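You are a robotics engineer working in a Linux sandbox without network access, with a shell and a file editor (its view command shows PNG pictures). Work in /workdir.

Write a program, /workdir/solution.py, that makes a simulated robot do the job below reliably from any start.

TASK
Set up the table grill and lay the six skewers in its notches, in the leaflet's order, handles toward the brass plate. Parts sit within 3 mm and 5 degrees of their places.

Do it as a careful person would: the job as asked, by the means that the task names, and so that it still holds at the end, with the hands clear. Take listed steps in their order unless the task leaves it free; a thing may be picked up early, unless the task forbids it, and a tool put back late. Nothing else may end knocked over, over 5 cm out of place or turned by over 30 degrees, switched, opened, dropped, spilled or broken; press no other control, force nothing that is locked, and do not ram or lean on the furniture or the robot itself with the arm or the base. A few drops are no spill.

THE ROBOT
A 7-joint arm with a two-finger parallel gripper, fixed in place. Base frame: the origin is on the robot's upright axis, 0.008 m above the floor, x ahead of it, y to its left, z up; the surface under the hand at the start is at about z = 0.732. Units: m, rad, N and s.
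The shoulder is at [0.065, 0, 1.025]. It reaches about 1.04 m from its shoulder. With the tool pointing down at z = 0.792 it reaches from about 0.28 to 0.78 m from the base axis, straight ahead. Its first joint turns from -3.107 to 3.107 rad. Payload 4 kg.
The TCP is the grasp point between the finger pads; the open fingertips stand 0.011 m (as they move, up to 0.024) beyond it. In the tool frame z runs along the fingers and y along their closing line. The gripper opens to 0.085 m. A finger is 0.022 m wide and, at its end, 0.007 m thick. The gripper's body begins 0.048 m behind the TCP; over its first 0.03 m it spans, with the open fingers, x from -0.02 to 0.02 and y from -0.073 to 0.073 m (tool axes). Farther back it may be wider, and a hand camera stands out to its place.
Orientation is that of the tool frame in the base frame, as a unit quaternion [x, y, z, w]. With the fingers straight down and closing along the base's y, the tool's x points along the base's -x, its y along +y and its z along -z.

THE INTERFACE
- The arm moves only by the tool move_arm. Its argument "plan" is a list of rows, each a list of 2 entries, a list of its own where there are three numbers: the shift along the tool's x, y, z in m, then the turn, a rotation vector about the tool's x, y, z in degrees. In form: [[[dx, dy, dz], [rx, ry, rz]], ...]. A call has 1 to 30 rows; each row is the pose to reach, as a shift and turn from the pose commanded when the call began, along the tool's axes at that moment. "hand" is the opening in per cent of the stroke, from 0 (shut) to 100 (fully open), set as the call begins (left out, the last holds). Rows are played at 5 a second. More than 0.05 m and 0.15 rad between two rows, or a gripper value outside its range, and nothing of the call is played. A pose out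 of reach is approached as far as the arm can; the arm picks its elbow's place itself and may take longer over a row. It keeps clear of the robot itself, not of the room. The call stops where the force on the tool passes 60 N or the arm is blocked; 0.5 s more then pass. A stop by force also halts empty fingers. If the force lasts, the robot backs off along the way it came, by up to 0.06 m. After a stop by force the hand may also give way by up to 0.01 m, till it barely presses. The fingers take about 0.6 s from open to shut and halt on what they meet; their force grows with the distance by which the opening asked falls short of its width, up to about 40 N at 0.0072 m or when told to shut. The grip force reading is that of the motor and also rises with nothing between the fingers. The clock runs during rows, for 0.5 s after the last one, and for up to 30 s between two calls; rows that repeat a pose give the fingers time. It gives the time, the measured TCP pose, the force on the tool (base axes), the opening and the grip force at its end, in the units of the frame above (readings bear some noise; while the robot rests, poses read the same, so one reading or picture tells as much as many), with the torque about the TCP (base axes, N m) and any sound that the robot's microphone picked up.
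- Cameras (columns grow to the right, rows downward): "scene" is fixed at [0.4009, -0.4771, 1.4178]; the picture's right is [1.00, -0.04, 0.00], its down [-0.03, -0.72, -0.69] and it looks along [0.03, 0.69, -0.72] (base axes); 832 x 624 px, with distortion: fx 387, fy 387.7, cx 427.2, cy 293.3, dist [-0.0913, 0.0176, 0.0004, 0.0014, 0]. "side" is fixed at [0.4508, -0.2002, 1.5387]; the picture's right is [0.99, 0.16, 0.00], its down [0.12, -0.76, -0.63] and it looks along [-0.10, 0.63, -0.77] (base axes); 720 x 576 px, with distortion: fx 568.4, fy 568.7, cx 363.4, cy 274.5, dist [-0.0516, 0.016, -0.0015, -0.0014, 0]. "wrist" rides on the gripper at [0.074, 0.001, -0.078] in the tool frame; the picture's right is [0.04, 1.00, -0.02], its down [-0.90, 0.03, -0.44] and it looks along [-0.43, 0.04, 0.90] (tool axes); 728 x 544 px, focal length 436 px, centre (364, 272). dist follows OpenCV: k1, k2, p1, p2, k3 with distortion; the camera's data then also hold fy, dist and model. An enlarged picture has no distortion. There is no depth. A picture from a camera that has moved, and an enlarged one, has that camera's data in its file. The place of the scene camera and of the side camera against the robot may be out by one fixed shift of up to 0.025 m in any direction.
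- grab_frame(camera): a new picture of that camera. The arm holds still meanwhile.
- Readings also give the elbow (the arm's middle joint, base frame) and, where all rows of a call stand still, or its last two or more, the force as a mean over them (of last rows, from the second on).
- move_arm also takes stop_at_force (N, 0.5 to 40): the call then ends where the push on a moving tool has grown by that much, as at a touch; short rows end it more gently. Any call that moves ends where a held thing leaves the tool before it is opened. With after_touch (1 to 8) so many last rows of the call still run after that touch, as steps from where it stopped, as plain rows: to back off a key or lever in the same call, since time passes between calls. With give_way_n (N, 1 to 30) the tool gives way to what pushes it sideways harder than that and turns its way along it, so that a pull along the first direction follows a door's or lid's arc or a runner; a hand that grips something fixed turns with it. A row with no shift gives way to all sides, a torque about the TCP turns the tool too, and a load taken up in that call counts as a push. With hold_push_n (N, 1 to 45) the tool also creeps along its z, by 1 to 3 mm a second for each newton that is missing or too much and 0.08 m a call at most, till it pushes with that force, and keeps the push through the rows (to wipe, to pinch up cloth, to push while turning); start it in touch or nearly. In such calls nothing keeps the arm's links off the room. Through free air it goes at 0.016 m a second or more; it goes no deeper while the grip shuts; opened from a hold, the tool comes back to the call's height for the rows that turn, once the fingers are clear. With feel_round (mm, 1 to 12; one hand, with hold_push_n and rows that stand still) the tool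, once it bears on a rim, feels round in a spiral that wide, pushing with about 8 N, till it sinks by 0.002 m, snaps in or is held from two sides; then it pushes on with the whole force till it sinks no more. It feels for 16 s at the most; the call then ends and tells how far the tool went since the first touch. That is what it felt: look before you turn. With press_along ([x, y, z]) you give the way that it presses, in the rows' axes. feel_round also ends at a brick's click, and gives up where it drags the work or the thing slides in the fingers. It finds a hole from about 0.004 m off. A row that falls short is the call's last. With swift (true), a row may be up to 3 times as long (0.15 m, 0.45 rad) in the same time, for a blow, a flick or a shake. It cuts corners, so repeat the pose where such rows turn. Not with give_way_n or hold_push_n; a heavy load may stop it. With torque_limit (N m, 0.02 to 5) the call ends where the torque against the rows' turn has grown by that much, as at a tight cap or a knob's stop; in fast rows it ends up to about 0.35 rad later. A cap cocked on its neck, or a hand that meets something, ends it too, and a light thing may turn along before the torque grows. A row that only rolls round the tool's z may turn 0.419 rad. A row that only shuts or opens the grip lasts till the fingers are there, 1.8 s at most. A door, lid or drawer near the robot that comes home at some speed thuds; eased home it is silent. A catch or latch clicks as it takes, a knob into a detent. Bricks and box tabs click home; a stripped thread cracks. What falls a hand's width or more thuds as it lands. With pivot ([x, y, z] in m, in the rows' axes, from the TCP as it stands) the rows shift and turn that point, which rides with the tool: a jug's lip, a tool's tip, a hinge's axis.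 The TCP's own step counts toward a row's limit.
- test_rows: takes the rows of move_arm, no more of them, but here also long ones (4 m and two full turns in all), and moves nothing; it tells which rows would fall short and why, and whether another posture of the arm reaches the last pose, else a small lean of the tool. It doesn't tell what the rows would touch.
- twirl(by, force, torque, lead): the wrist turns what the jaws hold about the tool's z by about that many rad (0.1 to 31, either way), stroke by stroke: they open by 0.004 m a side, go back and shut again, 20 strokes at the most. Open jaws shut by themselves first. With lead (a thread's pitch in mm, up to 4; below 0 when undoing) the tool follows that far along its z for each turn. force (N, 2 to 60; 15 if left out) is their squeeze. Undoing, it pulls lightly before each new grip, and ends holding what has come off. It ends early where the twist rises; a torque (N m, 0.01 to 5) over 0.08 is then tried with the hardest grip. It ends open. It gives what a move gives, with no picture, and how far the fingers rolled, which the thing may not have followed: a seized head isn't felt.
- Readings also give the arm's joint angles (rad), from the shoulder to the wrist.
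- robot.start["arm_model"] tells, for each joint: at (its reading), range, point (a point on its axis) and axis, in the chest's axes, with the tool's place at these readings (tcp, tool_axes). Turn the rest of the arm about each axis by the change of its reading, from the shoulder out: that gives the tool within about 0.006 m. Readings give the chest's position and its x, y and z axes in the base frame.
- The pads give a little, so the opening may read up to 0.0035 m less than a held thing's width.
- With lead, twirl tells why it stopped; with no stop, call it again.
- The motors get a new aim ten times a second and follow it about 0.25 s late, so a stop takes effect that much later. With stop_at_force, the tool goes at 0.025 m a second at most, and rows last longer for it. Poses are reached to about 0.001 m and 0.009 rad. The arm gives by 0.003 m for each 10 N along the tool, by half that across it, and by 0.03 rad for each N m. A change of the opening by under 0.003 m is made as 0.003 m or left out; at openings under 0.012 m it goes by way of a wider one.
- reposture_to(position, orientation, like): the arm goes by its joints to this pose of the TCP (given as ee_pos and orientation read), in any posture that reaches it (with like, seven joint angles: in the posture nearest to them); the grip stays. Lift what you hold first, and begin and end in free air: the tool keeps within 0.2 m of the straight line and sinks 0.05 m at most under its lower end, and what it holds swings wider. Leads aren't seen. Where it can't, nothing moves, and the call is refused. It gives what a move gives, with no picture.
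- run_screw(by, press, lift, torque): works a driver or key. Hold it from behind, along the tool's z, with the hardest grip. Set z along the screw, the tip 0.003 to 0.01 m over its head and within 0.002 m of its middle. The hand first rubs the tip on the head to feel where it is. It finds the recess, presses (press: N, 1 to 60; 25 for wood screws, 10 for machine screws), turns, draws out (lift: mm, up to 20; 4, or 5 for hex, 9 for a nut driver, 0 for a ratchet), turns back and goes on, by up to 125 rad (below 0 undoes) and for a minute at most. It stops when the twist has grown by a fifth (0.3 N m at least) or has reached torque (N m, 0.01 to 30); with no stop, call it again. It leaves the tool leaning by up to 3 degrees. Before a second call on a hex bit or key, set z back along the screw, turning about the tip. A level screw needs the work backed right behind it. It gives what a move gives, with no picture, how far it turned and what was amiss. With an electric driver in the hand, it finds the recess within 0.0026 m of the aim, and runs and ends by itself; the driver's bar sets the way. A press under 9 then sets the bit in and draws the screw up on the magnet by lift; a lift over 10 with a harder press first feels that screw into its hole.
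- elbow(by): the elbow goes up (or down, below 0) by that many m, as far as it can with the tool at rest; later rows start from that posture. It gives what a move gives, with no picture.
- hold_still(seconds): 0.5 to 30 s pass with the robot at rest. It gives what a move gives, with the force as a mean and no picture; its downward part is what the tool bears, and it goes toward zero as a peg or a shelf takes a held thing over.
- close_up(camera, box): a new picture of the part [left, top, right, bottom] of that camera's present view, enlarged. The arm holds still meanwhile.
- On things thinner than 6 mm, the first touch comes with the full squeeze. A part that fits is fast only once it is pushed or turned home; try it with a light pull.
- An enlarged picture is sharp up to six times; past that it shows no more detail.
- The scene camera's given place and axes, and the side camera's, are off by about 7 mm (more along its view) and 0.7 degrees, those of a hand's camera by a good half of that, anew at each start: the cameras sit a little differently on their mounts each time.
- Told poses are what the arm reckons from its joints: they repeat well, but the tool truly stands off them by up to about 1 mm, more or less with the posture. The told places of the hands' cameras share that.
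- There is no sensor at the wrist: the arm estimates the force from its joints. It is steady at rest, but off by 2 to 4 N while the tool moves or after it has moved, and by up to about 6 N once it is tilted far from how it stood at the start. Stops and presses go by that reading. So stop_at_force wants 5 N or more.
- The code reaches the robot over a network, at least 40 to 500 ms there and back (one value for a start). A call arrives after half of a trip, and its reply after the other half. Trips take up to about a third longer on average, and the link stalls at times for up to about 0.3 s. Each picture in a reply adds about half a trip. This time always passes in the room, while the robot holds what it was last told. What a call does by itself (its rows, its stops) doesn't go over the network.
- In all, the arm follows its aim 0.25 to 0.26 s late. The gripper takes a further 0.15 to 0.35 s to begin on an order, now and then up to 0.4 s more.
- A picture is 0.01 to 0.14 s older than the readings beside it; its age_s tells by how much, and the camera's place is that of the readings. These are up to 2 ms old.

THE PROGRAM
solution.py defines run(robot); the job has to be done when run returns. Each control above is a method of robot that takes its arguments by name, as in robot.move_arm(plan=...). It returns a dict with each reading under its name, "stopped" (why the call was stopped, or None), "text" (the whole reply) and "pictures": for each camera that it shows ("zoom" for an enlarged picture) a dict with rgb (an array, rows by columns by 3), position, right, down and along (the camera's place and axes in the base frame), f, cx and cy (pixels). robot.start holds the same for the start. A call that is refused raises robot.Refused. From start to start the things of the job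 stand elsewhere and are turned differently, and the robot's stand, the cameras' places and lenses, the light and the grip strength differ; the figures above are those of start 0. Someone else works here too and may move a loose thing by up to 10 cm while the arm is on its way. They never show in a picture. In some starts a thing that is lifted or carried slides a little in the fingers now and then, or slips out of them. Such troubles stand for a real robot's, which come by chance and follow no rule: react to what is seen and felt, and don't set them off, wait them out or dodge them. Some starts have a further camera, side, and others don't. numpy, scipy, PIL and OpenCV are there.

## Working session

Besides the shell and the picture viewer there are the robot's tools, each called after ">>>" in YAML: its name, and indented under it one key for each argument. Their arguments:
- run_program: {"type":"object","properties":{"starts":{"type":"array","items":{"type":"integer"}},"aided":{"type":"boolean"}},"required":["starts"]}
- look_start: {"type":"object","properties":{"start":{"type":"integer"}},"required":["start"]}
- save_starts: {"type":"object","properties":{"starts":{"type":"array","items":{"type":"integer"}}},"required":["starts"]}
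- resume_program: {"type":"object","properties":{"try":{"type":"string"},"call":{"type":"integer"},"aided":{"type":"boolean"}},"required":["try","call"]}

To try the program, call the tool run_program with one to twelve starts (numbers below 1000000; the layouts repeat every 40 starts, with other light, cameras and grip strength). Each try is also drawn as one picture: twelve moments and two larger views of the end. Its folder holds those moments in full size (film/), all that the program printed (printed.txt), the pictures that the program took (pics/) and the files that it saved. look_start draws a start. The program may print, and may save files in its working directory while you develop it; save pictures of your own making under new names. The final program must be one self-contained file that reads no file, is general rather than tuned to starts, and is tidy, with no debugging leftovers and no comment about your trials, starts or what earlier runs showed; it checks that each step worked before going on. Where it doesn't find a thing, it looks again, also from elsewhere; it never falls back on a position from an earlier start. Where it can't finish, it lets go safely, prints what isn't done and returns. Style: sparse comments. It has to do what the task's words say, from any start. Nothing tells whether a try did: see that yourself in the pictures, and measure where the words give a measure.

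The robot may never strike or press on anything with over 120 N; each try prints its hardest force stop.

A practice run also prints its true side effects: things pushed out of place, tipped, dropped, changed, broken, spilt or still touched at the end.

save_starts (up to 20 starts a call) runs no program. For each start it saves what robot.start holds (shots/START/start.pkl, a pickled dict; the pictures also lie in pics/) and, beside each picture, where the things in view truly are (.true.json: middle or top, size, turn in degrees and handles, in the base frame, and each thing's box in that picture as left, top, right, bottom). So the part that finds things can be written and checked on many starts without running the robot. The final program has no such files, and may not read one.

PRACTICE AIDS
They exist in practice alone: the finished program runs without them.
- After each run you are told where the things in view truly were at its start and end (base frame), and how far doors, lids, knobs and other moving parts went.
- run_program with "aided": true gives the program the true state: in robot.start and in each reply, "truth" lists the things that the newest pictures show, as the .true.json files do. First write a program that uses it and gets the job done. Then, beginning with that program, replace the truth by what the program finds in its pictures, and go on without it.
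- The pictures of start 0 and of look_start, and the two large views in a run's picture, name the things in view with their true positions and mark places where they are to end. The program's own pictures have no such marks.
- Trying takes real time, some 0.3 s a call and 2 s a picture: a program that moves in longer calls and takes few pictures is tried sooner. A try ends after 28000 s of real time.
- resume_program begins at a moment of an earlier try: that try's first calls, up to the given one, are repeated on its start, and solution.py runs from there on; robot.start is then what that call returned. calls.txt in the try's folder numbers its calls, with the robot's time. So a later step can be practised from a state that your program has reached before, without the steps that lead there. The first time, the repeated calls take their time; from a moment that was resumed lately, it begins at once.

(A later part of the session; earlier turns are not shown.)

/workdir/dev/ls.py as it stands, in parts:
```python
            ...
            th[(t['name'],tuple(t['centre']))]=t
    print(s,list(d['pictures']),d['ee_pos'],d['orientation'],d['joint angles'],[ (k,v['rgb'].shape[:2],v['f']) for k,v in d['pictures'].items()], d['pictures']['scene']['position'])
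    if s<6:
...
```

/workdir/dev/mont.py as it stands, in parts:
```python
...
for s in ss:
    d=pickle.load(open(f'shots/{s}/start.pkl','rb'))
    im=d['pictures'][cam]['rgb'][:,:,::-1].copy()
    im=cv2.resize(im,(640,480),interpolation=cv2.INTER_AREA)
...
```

View /workdir/view/a.jpg

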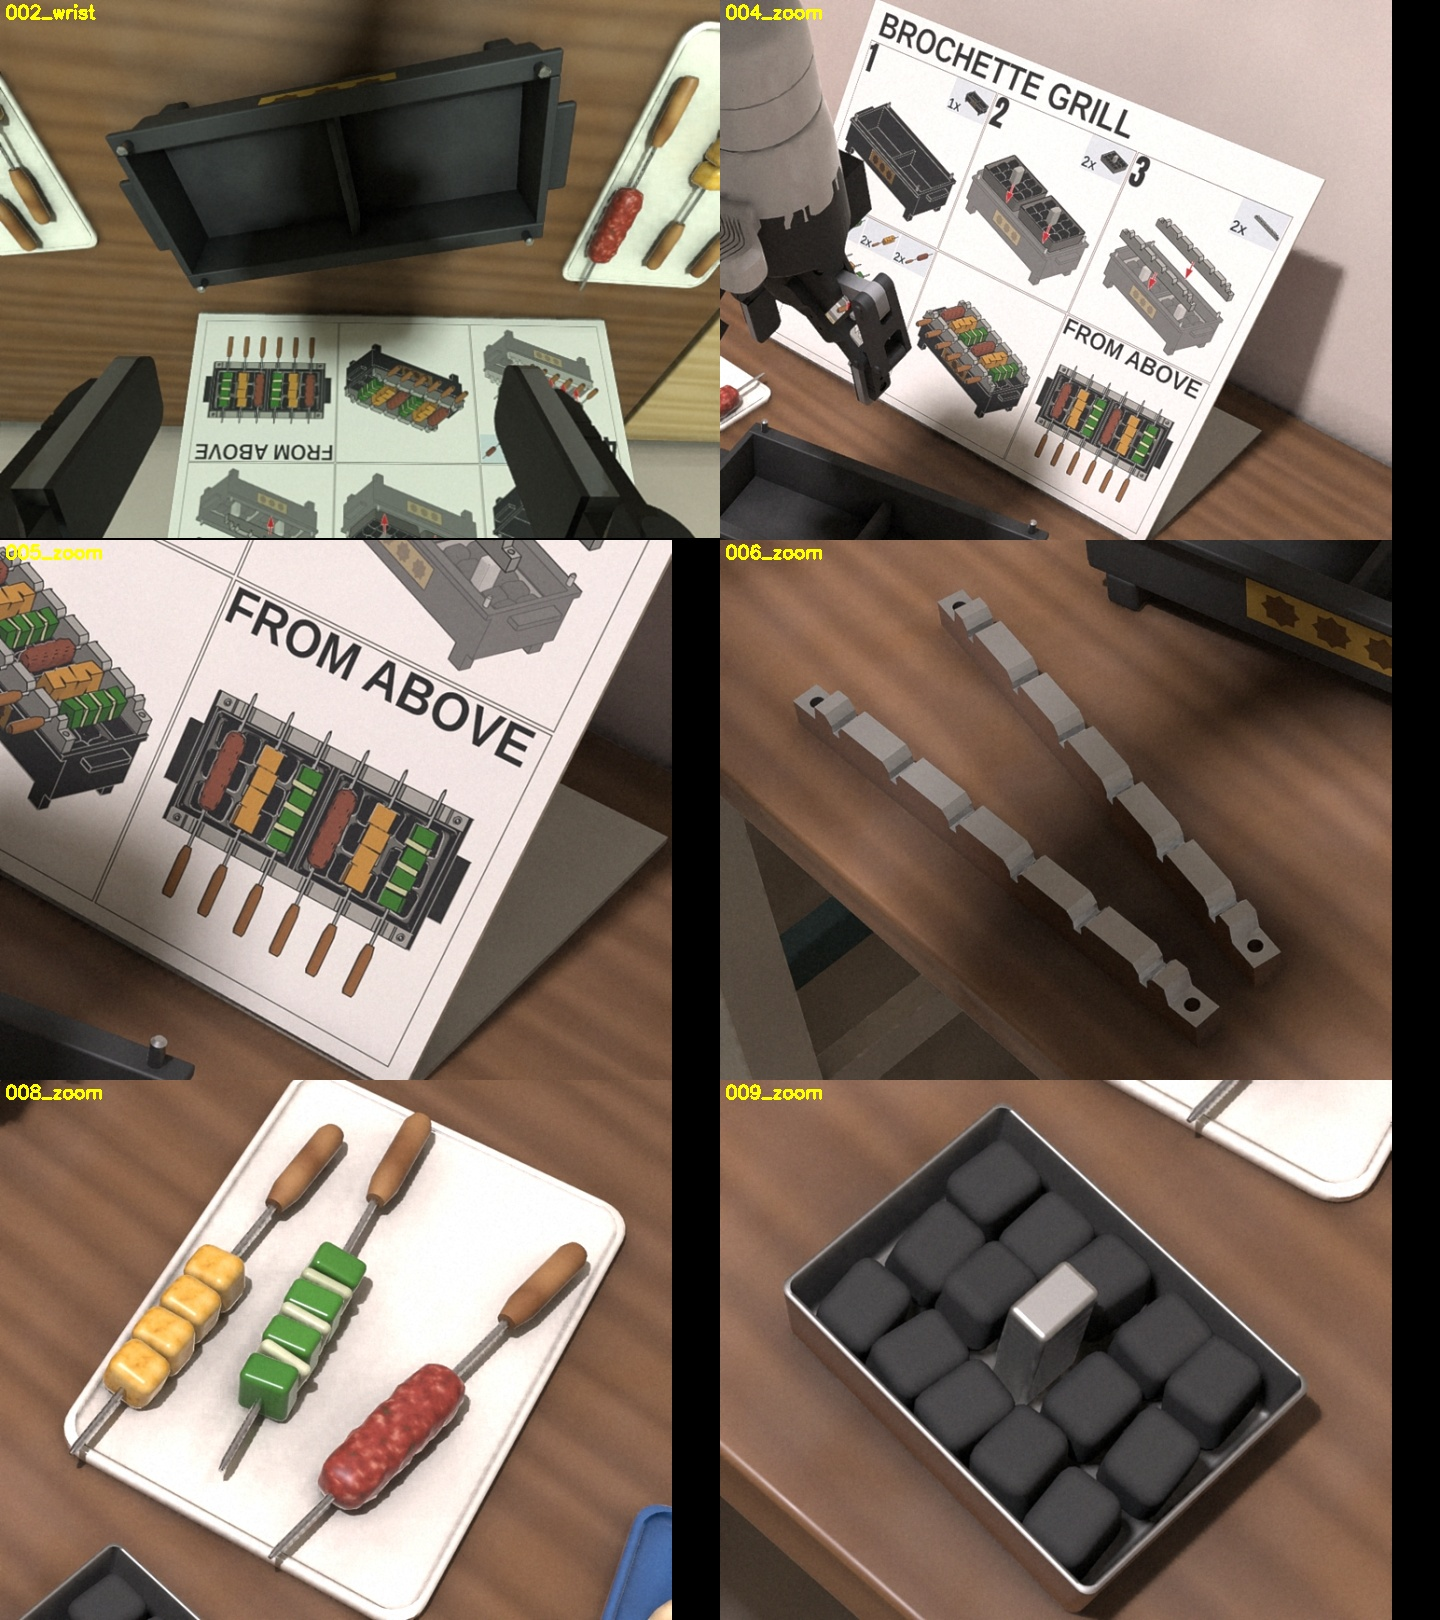

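```bash
cd /workdir && cat > dev/stats.py <<'E'
import pickle,json,glob,os,numpy as np,cv2
def things(s):
    th={}
    for f in glob.glob(f'shots/{s}/pics/*.true.json'):
        for t in json.load(open(f))['things']:
            th[(t['name'],tuple(t['centre']))]=t
    return list(th.values())
if __name__=='__main__':
  S=np.array([0.06,0])
  for s in range(40):
    T=things(s)
    g=[t for t in T if t['name']=='table grill'][0]
    c=np.array(g['centre'][:2]);az=np.degrees(np.arctan2(*(c-S)[::-1]))
    def pol(t):
        d=np.array(t['centre'][:2])-S;return '%.2f/%+3.0f'%(np.linalg.norm(d),np.degrees(np.arctan2(d[1],d[0]))-az)
    hr=[]
    for t in T:
        if 'skewer' in t['name']:
            y=np.radians(t['yaw']);h=np.array(t['centre'][:2])-0.072*np.array([-np.sin(y),np.cos(y)])
            hr.append(np.linalg.norm(h-S))
    L=[t for t in T if 'leaflet' in t['name']]
    print(s,'az%4.0f r%.2f rel%4.0f sz%.3f z%.3f'%(az,np.linalg.norm(c-S),(g['yaw']-az+90+180)%360-180,g['size'][0],g['foot_top_z'][0]),'B',*[pol(t) for t in T if 'basket' in t['name']],'R',*[pol(t) for t in T if 'rail' in t['name']],'Hmax %.2f'%max(hr),len(hr),'L',*[pol(t) for t in L],max(t['tilt'] for t in T), set(t['name'] for t in T if not any(k in t['name'] for k in('skewer','grill','rail','basket','oblong'))) or '')
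E
python3 dev/stats.py
```

```text
0 az  60 r0.62 rel   9 sz0.287 z0.732 B 0.57/+36 0.51/-40 R 0.41/ +6 0.46/ +5 Hmax 0.80 6 L 0 
1 az  38 r0.63 rel -10 sz0.282 z0.743 B 0.53/+36 0.50/-32 R 0.44/+15 0.51/ -2 Hmax 0.82 6 L 0 
2 az  44 r0.61 rel -26 sz0.291 z0.745 B 0.53/+35 0.43/-39 R 0.34/ -4 0.41/ +2 Hmax 0.80 6 L 0 
3 az  44 r0.67 rel -15 sz0.277 z0.733 B 0.54/+32 0.43/-23 R 0.41/ +9 0.51/ +5 Hmax 0.79 6 L 0 
4 az  48 r0.52 rel   8 sz0.277 z0.742 B 0.42/+36 0.45/-40 R 0.33/+12 0.39/ -3 Hmax 0.69 6 L 0 
5 az  44 r0.58 rel 177 sz0.281 z0.736 B 0.48/+40 0.39/-34 R 0.32/ +8 0.45/ -3 Hmax 0.73 6 L 0 
6 az   8 r0.59 rel 165 sz0.283 z0.743 B 0.50/+35 0.45/-38 R 0.44/ +9 0.36/ +2 Hmax 0.76 6 L 0 
7 az  46 r0.64 rel -28 sz0.284 z0.738 B 0.47/+25 0.47/-31 R 0.38/ -4 0.50/ +5 Hmax 0.80 6 L 0 
8 az  -4 r0.51 rel  33 sz0.281 z0.745 B 0.31/+32 0.50/-41 R 0.29/-13 0.35/ -2 Hmax 0.70 6 L 0 
9 az  16 r0.52 rel 134 sz0.278 z0.746 B 0.49/+40 0.37/-52 R 0.32/+24 0.34/ -0 Hmax 0.72 6 L 0 
10 az  62 r0.65 rel  11 sz0.289 z0.742 B 0.59/+31 0.44/-27 R 0.42/ +7 0.52/ +7 Hmax 0.82 6 L 0 
11 az  54 r0.70 rel  14 sz0.285 z0.739 B 0.58/+31 0.53/-33 R 0.56/ +2 0.46/ -2 Hmax 0.82 6 L 0 
12 az  51 r0.54 rel  -5 sz0.305 z0.747 B 0.51/+40 0.36/-45 R 0.36/ +8 0.40/ +4 Hmax 0.61 6 L 0 
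13 az  44 r0.56 rel -24 sz0.282 z0.730 B 0.41/+37 0.43/-44 R 0.44/ -6 0.31/ -8 Hmax 0.70 6 L 0 
14 az  61 r0.70 rel -33 sz0.302 z0.737 B 0.58/+27 0.48/-27 R 0.46/ +7 0.54/ +7 Hmax 0.83 6 L 0 
15 az  56 r0.52 rel -13 sz0.283 z0.733 B 0.44/+39 0.46/-26 R 0.35/-26 0.40/ +8 Hmax 0.70 6 L 0 
16 az  47 r0.57 rel  19 sz0.280 z0.735 B 0.45/+31 0.53/-42 R 0.38/ -5 0.48/-10 Hmax 0.73 6 L 0 
17 az  34 r0.68 rel   0 sz0.284 z0.743 B 0.51/+26 0.55/-33 R 0.43/ -8 0.55/ -1 Hmax 0.81 6 L 0 
18 az  -8 r0.68 rel 179 sz0.298 z0.733 B 0.55/+28 0.54/-34 R 0.45/ +3 0.53/ -1 Hmax 0.81 6 L 0 
19 az  59 r0.59 rel  28 sz0.288 z0.749 B 0.55/+37 0.41/-27 R 0.35/ +7 0.44/ +6 Hmax 0.79 6 L 0.85/ +0 0 
20 az  42 r0.60 rel 180 sz0.278 z0.748 B 0.53/+32 0.49/-33 R 0.42/ +4 0.47/ -7 Hmax 0.78 6 L 0 
21 az  34 r0.55 rel -18 sz0.288 z0.743 B 0.37/+35 0.40/-36 R 0.29/ +0 0.41/ +1 Hmax 0.67 6 L 0 
22 az  28 r0.46 rel  23 sz0.278 z0.744 B 0.36/+35 0.49/-47 R 0.38/ -8 0.28/ -6 Hmax 0.64 6 L 0 {'round biscuit', 'triangle pastry', 'long blue dish'}
23 az  41 r0.63 rel-174 sz0.293 z0.741 B 0.52/+32 0.51/-24 R 0.42/ +4 0.49/ +1 Hmax 0.80 6 L 0 
24 az  40 r0.56 rel -21 sz0.284 z0.736 B 0.37/+33 0.42/-37 R 0.30/ -2 0.42/ -2 Hmax 0.70 6 L 0 
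25 az  55 r0.59 rel  -2 sz0.285 z0.747 B 0.51/+41 0.44/-41 R 0.33/-10 0.45/ +8 Hmax 0.70 6 L 0 
26 az  34 r0.53 rel -17 sz0.287 z0.741 B 0.40/+44 0.40/-39 R 0.32/ -1 0.40/ -5 Hmax 0.65 6 L 0.77/ -0 0 
27 az  -9 r0.59 rel 179 sz0.288 z0.735 B 0.42/+29 0.48/-36 R 0.35/ -2 0.42/ -2 Hmax 0.74 6 L 0 
28 az  56 r0.62 rel   5 sz0.299 z0.734 B 0.53/+37 0.46/-39 R 0.39/ -1 0.48/ -4 Hmax 0.74 6 L 0.84/ +0 0 
29 az  42 r0.68 rel   4 sz0.288 z0.746 B 0.54/+32 0.44/-24 R 0.41/ +4 0.51/ -1 Hmax 0.77 6 L 0 
30 az  45 r0.61 rel -17 sz0.308 z0.746 B 0.51/+31 0.44/-33 R 0.34/-31 0.42/+12 Hmax 0.73 6 L 0 {'round biscuit', 'triangle pastry', 'long blue dish'}
31 az  65 r0.65 rel -20 sz0.287 z0.731 B 0.55/+34 0.47/-37 R 0.38/+12 0.48/ +7 Hmax 0.77 6 L 0 
32 az  42 r0.66 rel -18 sz0.301 z0.745 B 0.58/+31 0.50/-31 R 0.55/ -1 0.46/ -2 Hmax 0.85 6 L 0 Traceback (most recent call last):
  File "/workdir/dev/stats.py", line 22, in <module>
    print(s,'az%4.0f r%.2f rel%4.0f sz%.3f z%.3f'%(az,np.linalg.norm(c-S),(g['yaw']-az+90+180)%360-180,g['size'][0],g['foot_top_z'][0]),'B',*[pol(t) for t in T if 'basket' in t['name']],'R',*[pol(t) for t in T if 'rail' in t['name']],'Hmax %.2f'%max(hr),len(hr),'L',*[pol(t) for t in L],max(t['tilt'] for t in T), set(t['name'] for t in T if not any(k in t['name'] for k in('skewer','grill','rail','basket','oblong'))) or '')
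                                                                                                                                                                                                                                                                                               ~~~^^^^^^^^^^^^^^^^^^^^^^
  File "/workdir/dev/stats.py", line 22, in <genexpr>
    print(s,'az%4.0f r%.2f rel%4.0f sz%.3f z%.3f'%(az,np.linalg.norm(c-S),(g['yaw']-az+90+180)%360-180,g['size'][0],g['foot_top_z'][0]),'B',*[pol(t) for t in T if 'basket' in t['name']],'R',*[pol(t) for t in T if 'rail' in t['name']],'Hmax %.2f'%max(hr),len(hr),'L',*[pol(t) for t in L],max(t['tilt'] for t in T), set(t['name'] for t in T if not any(k in t['name'] for k in('skewer','grill','rail','basket','oblong'))) or '')
                                                                                                                                                                                                                                                                                                   ~^^^^^^^^
KeyError: 'tilt'
```

```bash
cd /workdir && sed -i "s/t\['tilt'\] for/t.get('tilt',0) for/" dev/stats.py && python3 dev/stats.py | tail -7; cat > dev/leaf.py <<'E'
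import sys;sys.path.insert(0,'dev')
from stats import *
def proj(P,c):
    d=P-c['position'];z=d@c['along'];x=d@c['right']/z;y=d@c['down']/z
    if 'dist' in c:
        k1,k2,p1,p2,k3=c['dist'];r=x*x+y*y;m=1+k1*r+k2*r*r
        x,y=x*m+2*p1*x*y+p2*(r+2*x*x),y*m+p1*(r+2*y*y)+2*p2*x*y
    return np.stack([c['f']*x+c['cx'],c.get('fy',c['f'])*y+c['cy']],-1)
ims=[]
for s in range(40):
    T=things(s);d=pickle.load(open(f'shots/{s}/start.pkl','rb'))
    for t in T:
        if 'tilt' not in t: print(s,t)
    g=[t for t in T if t['name']=='table grill'][0]
    c=np.array(g['centre']);u=c-[0.06,0,c[2]];u/=np.linalg.norm(u);r=np.array([u[1],-u[0],0])
    o=c+u*0.16;o[2]=g['foot_top_z'][0]
    up=u*0.193+[0,0,0.265];up/=np.linalg.norm(up)
    a,b=np.meshgrid(np.linspace(-0.02,0.28,240),np.linspace(0.18,-0.045,180))
    P=o+a[...,None]*r+b[...,None]*up
    cam=d['pictures']['side'];uv=proj(P,cam).astype(np.float32)
    im=cv2.remap(cam['rgb'][:,:,::-1].copy(),uv[...,0],uv[...,1],cv2.INTER_CUBIC)
    cv2.putText(im,str(s),(5,18),0,0.6,(0,255,255),2);ims.append(im)
cv2.imwrite('view/a.jpg',np.vstack([np.hstack(ims[i:i+8]) for i in range(0,40,8)]))
E
python3 dev/leaf.py
```

```text
33 az  58 r0.62 rel -21 sz0.291 z0.741 B 0.46/+22 0.44/-39 R 0.49/ +1 0.40/-13 Hmax 0.73 6 L 0 {'long blue dish', 'round biscuit', 'triangle pastry', 'white pastry box inner wall'}
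34 az  66 r0.61 rel   3 sz0.287 z0.733 B 0.52/+38 0.41/-41 R 0.35/+10 0.40/ -1 Hmax 0.74 6 L 0 
35 az  67 r0.67 rel -13 sz0.284 z0.736 B 0.55/+29 0.49/-20 R 0.40/ +9 0.54/ +3 Hmax 0.81 6 L 0 {'round biscuit', 'triangle pastry'}
36 az  34 r0.60 rel  -1 sz0.286 z0.749 B 0.40/ -8 0.47/-46 R 0.37/+26 0.29/ -9 Hmax 0.66 6 L 0.79/ -3 0 
37 az  47 r0.55 rel  16 sz0.302 z0.733 B 0.39/+39 0.42/-36 R 0.32/ +0 0.40/ -3 Hmax 0.70 6 L 0 
38 az  37 r0.63 rel-171 sz0.278 z0.732 B 0.51/+28 0.51/-33 R 0.40/ -2 0.51/ -2 Hmax 0.79 6 L 0 
39 az  53 r0.61 rel  15 sz0.280 z0.748 B 0.48/+33 0.48/-24 R 0.40/ +8 0.49/ -4 Hmax 0.83 6 L 0 
33 {'name': 'white pastry box inner wall', 'centre': [0.786, -0.029, 0.742], 'handles': [[0.771, -0.024, 0.742]], 'moves': 'turns', 'axis': [0.32, 0.95, 0.0], 'pivot': [0.809, -0.037, 0.742], 'now': 0.0, 'shut_open': [90.0, 0.0], 'box': [562, 260, 606, 275]}
```

View /workdir/view/a.jpg

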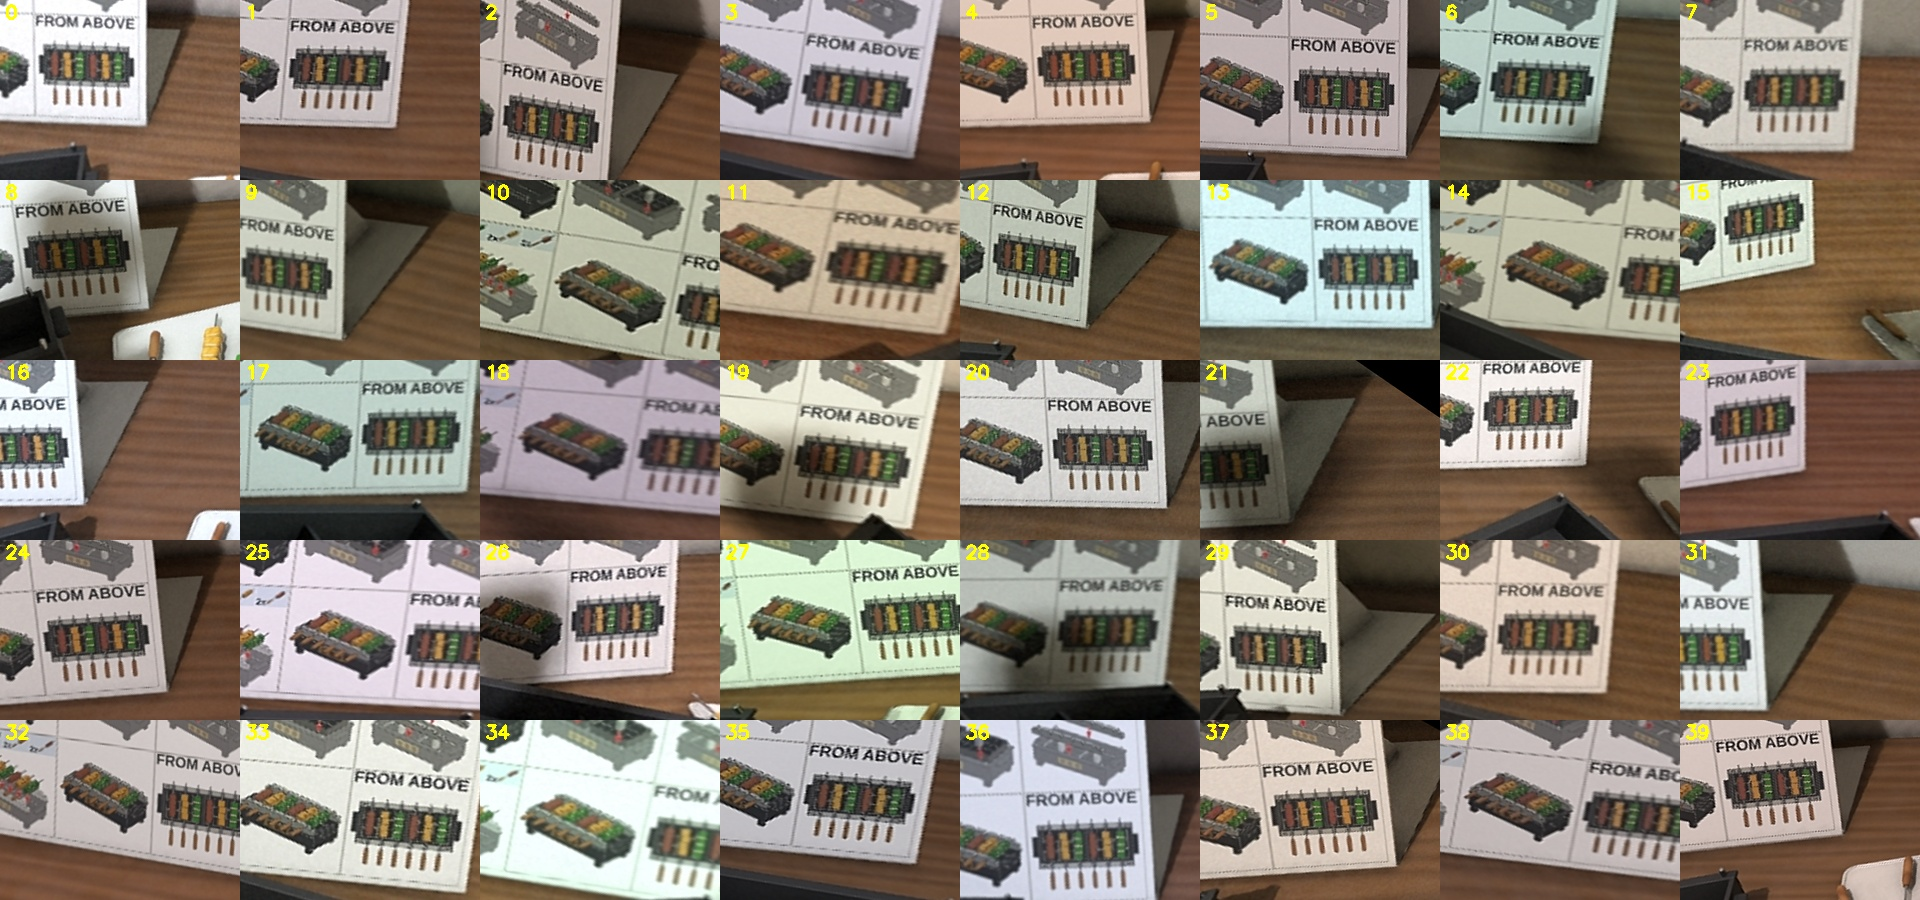

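```bash
cd /workdir && cat > dev/base.py <<'E'
import numpy as np, pickle, json, time
from scipy.spatial.transform import Rotation as Rot
S0=np.array([0.06,0,0])
def unit(a): return np.array([np.cos(a),np.sin(a),0.])
def down(yaw, tilt=0.0):
    """tool x (camera side) points along yaw; tilt>0 swings the fingers toward the camera side"""
    x=unit(yaw); z=np.array([0,0,-1.]); y=np.cross(z,x)
    return np.column_stack([x,y,z])@Rot.from_rotvec([0,tilt,0]).as_matrix()
def azi(p): return np.arctan2(p[1],p[0]-0.06)
class Arm:
    def __init__(s,robot):
        s.r=robot; s.last=robot.start; s.sync(); s.log=[]
        c=robot.start['pictures']['wrist']
        s.cp=s.R.T@(c['position']-s.p); s.cR=s.R.T@np.column_stack([c['right'],c['down'],c['along']]); s.f=c['f']
    def sync(s):
        s.p=np.array(s.last['ee_pos']); s.R=Rot.from_quat(s.last['orientation']).as_matrix()
    def rep(s,tag):
        e=np.array(s.last['ee_pos'])-s.p
        er=Rot.from_matrix(s.R.T@Rot.from_quat(s.last['orientation']).as_matrix()).as_rotvec()
        print(tag,s.p.round(4),'err',(e*1000).round(1),np.degrees(er).round(2),s.last['stopped'],s.last['clock'],s.last['joint angles'],s.last['force'],s.last['width'])
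        if np.linalg.norm(e)>0.003 or np.linalg.norm(er)>0.02: s.sync()
    def go(s,p,R=None,step=0.045,astep=0.14,hold=0,**kw):
        p=np.array(p,float); R=s.R if R is None else R
        d=s.R.T@(p-s.p); rv=Rot.from_matrix(s.R.T@R).as_rotvec()
        n=max(1,int(np.ceil(max(np.linalg.norm(d)/step,np.linalg.norm(rv)/astep))))
        assert n<=30
        plan=[[list(d*i/n),list(np.degrees(rv*i/n))] for i in range(1,n+1)]
        plan=(plan+plan[-1:]*hold)[:30]
        s.last=s.r.move_arm(plan=plan,**kw)
        s.p=p;s.R=R
        s.rep('go')
        return s.last
    def home(s,p,R):
        s.last=s.r.reposture_to(position=list(p),orientation=list(Rot.from_matrix(R).as_quat()),like=[azi(p),0.2,0,1.3,0,1.2,0])
        s.p=np.array(p);s.R=R;s.rep('home')
    def aim(s,pt,R,dist,v=-0.15):
        ray=s.cR@np.array([0,v,1.]);ray/=np.linalg.norm(ray)
        return np.array(pt)-R@(s.cp+ray*dist),R
    def shot(s,tag):
        r=s.r.grab_frame(camera='wrist');c=r['pictures']['wrist']
        s.log.append(dict(tag=tag,cam=c,truth=r.get('truth'),state={k:v for k,v in s.last.items() if k not in('pictures','truth')}));s.cam=c
        return c
    def zoom(s,tag,pt,k):
        R=Rot.from_quat(s.last['orientation']).as_matrix()
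        d=s.cR.T@(R.T@(np.array(pt)-s.last['ee_pos'])-s.cp);u=364+s.f*d[0]/d[2];v=272+s.f*d[1]/d[2]
        w,h=364/k,272/k;u=np.clip(u,w,728-w);v=np.clip(v,h,544-h)
        r=s.r.close_up(camera='wrist',box=[int(u-w),int(v-h),int(u+w),int(v+h)]);c=r['pictures']['zoom']
        s.log.append(dict(tag=tag,cam=c,truth=r.get('truth'),state={k:v for k,v in s.last.items() if k not in('pictures','truth')}))
        return c
    def save(s): pickle.dump(s.log,open('log.pkl','wb'))
E
cat dev/base.py > solution.py; cat >> solution.py <<'E'
def run(robot):
    a=Arm(robot)
    T=robot.start['truth']
    g=[t for t in T if t['name']=='table grill'][0]
    c=np.array(g['centre']); az=azi(c); rad=np.radians
    try:
        a0=azi(a.p)
        a.home(S0+unit(a0)*0.5+[0,0,1.17],down(a0,rad(25)))
        for d in (-35,0,35):
            a.go(S0+unit(az+rad(d))*0.53+[0,0,1.17],down(az+rad(d),rad(25)));a.go(a.p);a.shot('survey')
        top=c+[0,0,0.035]
        for d,t in ((90,0),(0,20),(-90,0),(-150,0),(-45,0),(45,0),(150,0),(60,10)):
            a.go(*a.aim(top,down(az+rad(d),rad(t)),0.3));a.go(a.p);a.shot('cal')
        for k in range(5):
            a.go(a.p+[0.0004,0,0],a.R@Rot.from_rotvec([0,0,0.002]).as_matrix())
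        for k in range(5):
            a.go(a.p-[0.0004,0,0],a.R@Rot.from_rotvec([0,0,-0.002]).as_matrix())
        for nm in ('notched rail','charcoal basket','mince skewer','chicken skewer','pepper skewer'):
            t=[t for t in T if t['name']==nm][0];p=np.array(t['centre'])
            yaw=rad(t['yaw'])+(np.pi/2 if 'skewer' not in nm else 0)
            if np.cos(yaw-azi(p))<0: yaw+=np.pi
            a.go(*a.aim(p,down(azi(p),rad(25)),0.3))
            a.go(*a.aim(p,down(yaw,rad(25)),0.25,0),hold=2);a.shot(nm)
            a.zoom(nm,p,3 if 'basket' in nm else 1.5 if 'rail' in nm else 2)
            if 'rail' in nm:
                e=p+unit(rad(t['yaw']))*0.1
                a.zoom(nm,e,6)
            if 'skewer' not in nm or 'pepper' in nm:
                a.go(*a.aim(p,down(yaw,rad(-15)),0.25,0),hold=2);a.shot(nm)
                a.zoom(nm,e if 'rail' in nm else p,3 if 'basket' in nm else 6 if 'rail' in nm else 2)
        a.go(*a.aim(top,down(az,rad(25)),0.25,0),hold=2);a.shot('grill')
        y=rad(g['yaw'])
        a.zoom('pin',top+unit(y)*0.118+unit(y+np.pi/2)*0.053,6)
        a.go(a.p,hand=0,hold=5);a.shot('shut')
        a.go(a.p,hand=30,hold=5);a.shot('w30')
        L=c+unit(az)*0.21+unit(az-np.pi/2)*0.12+[0,0,0.03]
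        a.go(*a.aim(L,down(az+rad(90),rad(-10)),0.35),hand=100)
        a.go(*a.aim(L,down(az+rad(165),rad(-20)),0.35),hold=2);a.shot('leaf');a.zoom('leaf',L,3)
    finally:
        a.save()
E
```

```text
(no output)
```

>>> run_program:
  starts: [1]
  aided: true

```text
start 1: the program ran to its end; ended at 104 s after 85 calls; force stops 0; side effects: none; picture: runs/004_start1/film.png
truly, at the start (base frame, m): table grill middle [0.551, 0.39, 0.784], turned -62.0 degrees; charcoal basket middle [0.203, 0.512, 0.767], turned 120.0 degrees; charcoal basket middle [0.56, 0.059, 0.767], turned -47.0 degrees; notched rail middle [0.324, 0.352, 0.755], turned 140.0 degrees; notched rail middle [0.471, 0.307, 0.755], turned -65.0 degrees; mince skewer middle [0.382, 0.65, 0.757], turned 125.0 degrees; chicken skewer middle [0.449, 0.563, 0.757], turned 109.0 degrees; pepper skewer middle [0.801, 0.097, 0.757], turned 111.0 degrees; mince skewer middle [0.387, 0.579, 0.757], turned 110.0 degrees; chicken skewer middle [0.733, 0.21, 0.757], turned -66.0 degrees; pepper skewer middle [0.732, 0.145, 0.757], turned 104.0 degrees
truly, at the end (base frame, m): table grill middle [0.551, 0.39, 0.784], turned -62.0 degrees; charcoal basket middle [0.203, 0.512, 0.767], turned 120.0 degrees; charcoal basket middle [0.56, 0.059, 0.767], turned -47.0 degrees; notched rail middle [0.324, 0.352, 0.755], turned 140.0 degrees; notched rail middle [0.471, 0.307, 0.755], turned -65.0 degrees; mince skewer middle [0.382, 0.65, 0.757], turned 125.0 degrees; chicken skewer middle [0.449, 0.563, 0.757], turned 109.0 degrees; pepper skewer middle [0.801, 0.097, 0.757], turned 111.0 degrees; mince skewer middle [0.387, 0.579, 0.757], turned 110.0 degrees; chicken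 skewer middle [0.733, 0.21, 0.757], turned -66.0 degrees; pepper skewer middle [0.732, 0.145, 0.757], turned 104.0 degrees; grill leaflet middle [0.732, 0.593, 0.876], turned -53.0 degrees; oblong plate middle [0.762, 0.147, 0.746], turned -58.0 degrees
36, -0.187, 2.293, 0.501, 0.209, -0.606] [-0.4, -1.0, -2.0] 0.0851
go [0.3568 0.4091 0.8866] err [-0.3 -0.2 -0.4] [ 0.14 -0.02 -0.15] None 61.6 [0.827, 0.81, -0.208, 1.21, 0.12, 1.396, -0.152] [0.2, 1.0, -0.4] 0.0851
go [0.1707 0.4389 0.9565] err [0.9 0.2 0.1] [ 0.21 -0.07 -0.  ] None 64.3 [1.009, 0.216, -0.374, 2.059, 0.229, 0.454, -0.241] [1.2, -2.0, -0.3] 0.0851
go [0.1669 0.5045 0.9094] err [ 0.2  0.2 -0.3] [ 0.17  0.29 -0.03] None 67.4 [1.709, 0.496, 0.178, 1.794, 0.475, 0.679, -1.382] [2.4, -2.5, -1.6] 0.0851
go [0.2533 0.5544 0.8986] err [ 0.1 -0.2 -0.7] [-0.27 -0.06 -0.14] None 69.7 [1.066, 0.974, -0.25, 0.833, 0.038, 1.555, -0.709] [-1.9, 1.0, -1.0] 0.0851
go [0.3366 0.5842 0.9465] err [-0.5  0.3  0. ] [-0.03  0.11 -0.22] None 71.9 [0.948, 0.623, -0.309, 1.449, 0.325, 0.674, -0.258] [0.1, -1.3, -2.5] 0.0851
go [0.3926 0.6147 0.8994] err [ 0.6 -0.  -0. ] [ 0.09 -0.15 -0.22] None 74.4 [0.634, 1.096, -0.82, 0.84, 0.335, 1.194, 1.07] [-3.1, -2.6, 1.1] 0.0851
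go [0.3946 0.5044 0.9465] err [ 0.6 -0.4  0.8] [ 0.35 -0.03 -0.01] None 77.1 [0.799, 0.532, -0.279, 1.599, 0.272, 0.604, -0.236] [0.9, -0.7, -2.4] 0.0851
go [0.4494 0.5262 0.8994] err [ 0.1 -0.7 -0.4] [0.01 0.11 0.06] None 79.4 [0.396, 0.949, -0.787, 1.182, 0.293, 0.955, 0.908] [-1.4, -1.3, 0.4] 0.0851
go [0.7211 0.0981 0.9465] err [0.5 0.  0. ] [ 0.07 -0.12  0.2 ] None 82.8 [0.073, 0.654, -0.131, 1.358, 0.141, 0.703, -0.122] [1.2, 0.1, -2.9] 0.0851
go [0.7993 0.1338 0.8994] err [-6.2 -3.1  2.5] [ 2.4  -0.06 -4.93] None 85.8 [0.358, 1.332, 0.396, 0.042, 0.045, 1.7, -1.377] [3.1, 3.1, 0.8] 0.0851
go [0.835  0.0407 0.8886] err [-40.7  81.9  12.4] [ 0.96 36.85 -5.05] None 87.5 [0.323, 1.33, 0.368, 0.024, 0.016, 1.709, -1.363] [2.3, 0.5, -0.3] 0.0851
go [0.5164 0.3773 0.9614] err [-0.3 -0.  -0.1] [-0.21  0.13  0.02] None 92.0 [0.543, 0.482, -0.227, 1.628, 0.223, 0.614, -0.206] [1.7, -0.7, -1.2] 0.0851
go [0.5164 0.3773 0.9614] err [-0.3 -0.1  0.4] [-0.07  0.06  0.05] None 94.8 [0.543, 0.482, -0.227, 1.627, 0.222, 0.616, -0.206] [1.0, -0.5, -1.6] 0.0
go [0.5164 0.3773 0.9614] err [-0.3 -0.1  0.4] [-0.07  0.06  0.05] None 97.0 [0.543, 0.482, -0.227, 1.627, 0.222, 0.616, -0.206] [1.0, -0.5, -1.6] 0.0261
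go [0.7385 0.4707 1.0591] err [-98.6 -42.  -42.4] [-5.52 12.35 39.65] None 99.6 [0.634, 1.152, -0.368, 0.019, 0.367, 1.812, 0.922] [1.5, -0.5, -1.0] 0.0851
go [0.6961 0.3717 1.0439] err [-0.1  0.6  0.1] [0.24 0.18 0.  ] None 103.5 [0.421, 0.909, -0.51, 0.567, 0.499, 1.388, 2.861] [0.8, -1.1, -1.7] 0.0851
```

```bash
cd /workdir; head -36 runs/004_start1/printed.txt | cut -c1-150; cat > dev/lm.py <<'E'
import sys,cv2,numpy as np,pickle
# usage: log out cols width idx...
L=pickle.load(open(sys.argv[1],'rb'))
out=sys.argv[2];cols=int(sys.argv[3]);w=int(sys.argv[4]);h=w*3//4
ims=[]
for i in sys.argv[5:]:
    e=L[int(i)];im=e['cam']['rgb'][:,:,::-1]
    k=min(w/im.shape[1],h/im.shape[0])
    im=cv2.resize(im,None,fx=k,fy=k,interpolation=cv2.INTER_AREA if k<1 else cv2.INTER_CUBIC)
    o=np.zeros((h,w,3),np.uint8);o[:im.shape[0],:im.shape[1]]=im[:h,:w]
    cv2.putText(o,i+' '+e['tag'],(5,18),0,0.6,(0,255,255),2)
    ims.append(o)
while len(ims)%cols: ims.append(ims[0]*0)
cv2.imwrite(out,np.vstack([np.hstack(ims[i:i+cols]) for i in range(0,len(ims),cols)]))
E
python3 -c "
import pickle
L=pickle.load(open('runs/004_start1/log.pkl','rb'));print([(i,e['tag']) for i,e in enumerate(L)])"
python3 dev/lm.py runs/004_start1/log.pkl view/a.jpg 4 480 0 1 2 3 12 13 15 17 19 21 23 25 29 30 31 33
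```

```text
home [ 0.5558 -0.065   1.17  ] err [ 0.4  0.1 -0.2] [ 0.09 -0.    0.18] None 7.1 [-0.201, 0.134, -0.08, 1.41, 0.012, 1.162, -0.012] [0.9, 1.1, -0.3] 0
go [0.589 0.032 1.17 ] err [-0.3  0.1  0.2] [-0.18 -0.05  0.02] None 8.4 [-0.063, 0.209, -0.162, 1.319, 0.052, 1.18, -0.038] [0.9, -0.8, -0.1] 0.0851
go [0.589 0.032 1.17 ] err [-0.2  0.3 -0.3] [-0.21 -0.05  0.13] None 9.2 [-0.063, 0.209, -0.162, 1.321, 0.052, 1.176, -0.04] [0.3, -0.8, -0.2] 0.0851
go [0.475  0.3296 1.17  ] err [ 0.3 -0.6 -0.1] [-0.08 -0.2  -0.06] None 12.2 [0.353, 0.232, -0.426, 1.309, 0.14, 1.189, -0.098] [1.2, -2.8, -0.5] 0.08
go [0.475  0.3296 1.17  ] err [-0.   0.4  0.2] [-0.08 -0.2  -0.06] None 13.8 [0.354, 0.234, -0.426, 1.307, 0.141, 1.189, -0.101] [1.0, -1.9, -0.8] 0.0
go [0.2109 0.5081 1.17  ] err [-0.1 -0.2  0. ] [-0.42 -0.11 -0.07] None 16.1 [0.801, 0.264, -0.668, 1.306, 0.243, 1.199, -0.176] [0.7, -1.3, -0.5] 0.0
go [0.2109 0.5081 1.17  ] err [-0.3 -0.2 -0.1] [-0.28 -0.11  0.06] None 16.9 [0.799, 0.264, -0.668, 1.306, 0.239, 1.197, -0.175] [-0.2, -1.5, -0.2] 0.
go [0.5368 0.3895 1.0242] err [-0.2 -0.1 -0.6] [ 0.2   0.16 -0.1 ] None 19.4 [0.478, 0.878, -0.682, 0.698, 0.504, 1.679, 1.346] [0.0, -1.5, -0.8] 0.08
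go [0.5368 0.3895 1.0242] err [-0.3 -0.4 -0.6] [0.   0.   0.16] None 20.2 [0.476, 0.874, -0.681, 0.707, 0.506, 1.674, 1.34] [0.4, -1.2, -0.2] 0.0851
go [0.4951 0.3602 1.0147] err [0.1 0.2 0. ] [0.22 0.23 0.3 ] None 23.2 [0.41, 0.435, -0.421, 1.51, 0.262, 0.89, -0.23] [0.3, -1.7, -1.1] 0.0851
go [0.4951 0.3602 1.0147] err [0.4 0.1 0. ] [0.16 0.08 0.18] None 24.0 [0.41, 0.436, -0.422, 1.508, 0.262, 0.892, -0.227] [0.6, -1.8, -1.4] 0.0851
go [0.5652 0.3905 1.0242] err [-0.6 -0.  -0.2] [0.05 0.1  0.05] None 27.3 [0.649, 0.892, -0.03, 0.539, 0.026, 1.712, -1.566] [1.8, 0.3, -0.1] 0.0851
go [0.5652 0.3905 1.0242] err [-0.6 -0.  -0.1] [ 0.05  0.1  -0.1 ] None 28.1 [0.649, 0.89, -0.031, 0.541, 0.026, 1.71, -1.564] [0.9, 0.3, 0.3] 0.0851
go [0.5586 0.378  1.0242] err [-0.3  0.   0.2] [0.35 0.1  0.22] None 30.3 [0.695, 0.833, 0.15, 0.654, -0.106, 1.658, -2.555] [-0.5, -0.4, -1.0] 0.0851
go [0.5586 0.378  1.0242] err [-0.1 -0.2  0.2] [0.19 0.13 0.22] None 31.1 [0.695, 0.833, 0.148, 0.654, -0.106, 1.658, -2.552] [-0.1, -0.4, -1.0] 0.085
go [0.5607 0.4004 1.0242] err [-0.1 -0.1 -0.8] [-0.24 -0.22 -0.  ] None 34.6 [0.632, 0.916, -0.173, 0.499, 0.14, 1.737, -0.829] [0.1, 1.1, -2.3] 0.085
go [0.5607 0.4004 1.0242] err [-0.1 -0.  -0.3] [-0.12 -0.11  0.11] None 35.3 [0.632, 0.916, -0.173, 0.499, 0.138, 1.735, -0.833] [0.1, 1.1, -2.4] 0.08
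go [0.5406 0.3997 1.0242] err [ 0.1 -0.1  0.2] [-0.15  0.17 -0.38] None 38.4 [0.571, 0.86, -0.41, 0.649, 0.307, 1.667, 0.648] [-0.8, -1.1, -0.1] 0.085
go [0.5406 0.3997 1.0242] err [-0.1  0.1 -0.2] [ 0.01  0.16 -0.22] None 39.2 [0.571, 0.862, -0.41, 0.648, 0.307, 1.667, 0.646] [-0.1, -0.2, -0.5] 0.08
go [0.5444 0.3774 1.0242] err [ 0.   0.3 -0.2] [ 0.24 -0.1  -0.26] None 42.7 [0.44, 0.88, -0.74, 0.714, 0.553, 1.681, 2.393] [1.5, -0.7, 0.8] 0.0851
go [0.5444 0.3774 1.0242] err [0.2 0.2 0.1] [ 0.25 -0.21  0.08] None 43.4 [0.44, 0.88, -0.738, 0.714, 0.553, 1.681, 2.389] [1.6, -0.8, 0.6] 0.0851
go [0.5437 0.3613 1.0225] err [ 0.3 -0.5  0.3] [-0.1   0.08  0.07] None 46.6 [0.337, 0.738, -0.522, 0.948, 0.197, 1.428, 0.976] [-0.1, -0.5, -1.7] 0.0
go [0.5437 0.3613 1.0225] err [ 0.1 -0.1  0.3] [-0.09  0.08 -0.1 ] None 47.4 [0.339, 0.738, -0.522, 0.948, 0.197, 1.428, 0.977] [-0.4, -1.5, -2.0] 0.0
go [0.5441 0.3613 1.0225] err [-0.3 -0.1  0.2] [-0.09  0.08 -0.21] None 48.3 [0.339, 0.738, -0.522, 0.948, 0.197, 1.428, 0.977] [-0.3, -1.6, -2.0] 0.0
go [0.5445 0.3613 1.0225] err [0.2 0.5 0.2] [-0.09  0.08 -0.32] None 49.0 [0.34, 0.742, -0.522, 0.942, 0.199, 1.431, 0.977] [-1.1, -1.8, -1.6] 0.0851
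go [0.5449 0.3613 1.0225] err [ 0.1 -0.9  0. ] [-0.13  0.08  0.04] None 49.8 [0.339, 0.738, -0.52, 0.946, 0.197, 1.428, 0.97] [-1.2, -0.6, -1.2] 0.085
go [0.5453 0.3613 1.0225] err [-0.4 -0.7  0.1] [-0.13  0.08 -0.07] None 50.6 [0.339, 0.738, -0.52, 0.946, 0.197, 1.428, 0.97] [-1.1, -0.6, -1.2] 0.085
go [0.5457 0.3613 1.0225] err [ 0.1 -0.3 -0.2] [-0.13  0.08 -0.19] None 51.4 [0.339, 0.742, -0.52, 0.941, 0.197, 1.431, 0.972] [-1.9, -0.4, -1.8] 0.08
go [0.5453 0.3613 1.0225] err [ 0.6 -0.4 -0.1] [-0.13  0.08 -0.07] None 52.1 [0.339, 0.742, -0.52, 0.941, 0.197, 1.429, 0.972] [-1.9, -0.5, -1.8] 0.08
go [0.5449 0.3613 1.0225] err [-0.  -0.6  0.6] [-0.13  0.08  0.04] None 52.9 [0.339, 0.738, -0.52, 0.946, 0.197, 1.428, 0.97] [-1.1, -1.0, -1.4] 0.085
go [0.5445 0.3613 1.0225] err [ 0.4 -0.5  0.5] [-0.13  0.08  0.16] None 53.7 [0.339, 0.738, -0.52, 0.946, 0.197, 1.428, 0.97] [-1.1, -0.9, -1.4] 0.085
go [0.5441 0.3613 1.0225] err [-0.5  0.2  0.2] [-0.09  0.08 -0.21] None 54.4 [0.339, 0.738, -0.522, 0.948, 0.197, 1.428, 0.977] [1.0, -1.2, -2.6] 0.08
go [0.5437 0.3613 1.0225] err [-0.   0.1 -0.1] [-0.09  0.08 -0.1 ] None 55.2 [0.339, 0.738, -0.522, 0.948, 0.197, 1.428, 0.977] [1.0, -1.2, -2.6] 0.08
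go [0.2674 0.2956 0.9445] err [-0.1 -0.2  0.1] [-0.06  0.26 -0.22] None 57.5 [0.442, 0.033, -0.539, 2.321, 0.113, 0.356, -0.141] [-1.2, -0.2, -1.1] 0.
go [0.2927 0.3327 0.8974] err [-0.4 -0.4 -0.5] [ 0.06 -0.25 -0.02] None 59.1 [0.838, 0.236, -0.187, 2.293, 0.501, 0.209, -0.606] [-0.4, -1.0, -2.0] 0.
go [0.3568 0.4091 0.8866] err [-0.3 -0.2 -0.4] [ 0.14 -0.02 -0.15] None 61.6 [0.827, 0.81, -0.208, 1.21, 0.12, 1.396, -0.152] [0.2, 1.0, -0.4] 0.0851
[(0, 'survey'), (1, 'survey'), (2, 'survey'), (3, 'cal'), (4, 'cal'), (5, 'cal'), (6, 'cal'), (7, 'cal'), (8, 'cal'), (9, 'cal'), (10, 'cal'), (11, 'notched rail'), (12, 'notched rail'), (13, 'notched rail'), (14, 'notched rail'), (15, 'notched rail'), (16, 'charcoal basket'), (17, 'charcoal basket'), (18, 'charcoal basket'), (19, 'charcoal basket'), (20, 'mince skewer'), (21, 'mince skewer'), (22, 'chicken skewer'), (23, 'chicken skewer'), (24, 'pepper skewer'), (25, 'pepper skewer'), (26, 'pepper skewer'), (27, 'pepper skewer'), (28, 'grill'), (29, 'pin'), (30, 'shut'), (31, 'w30'), (32, 'leaf'), (33, 'leaf')]
```

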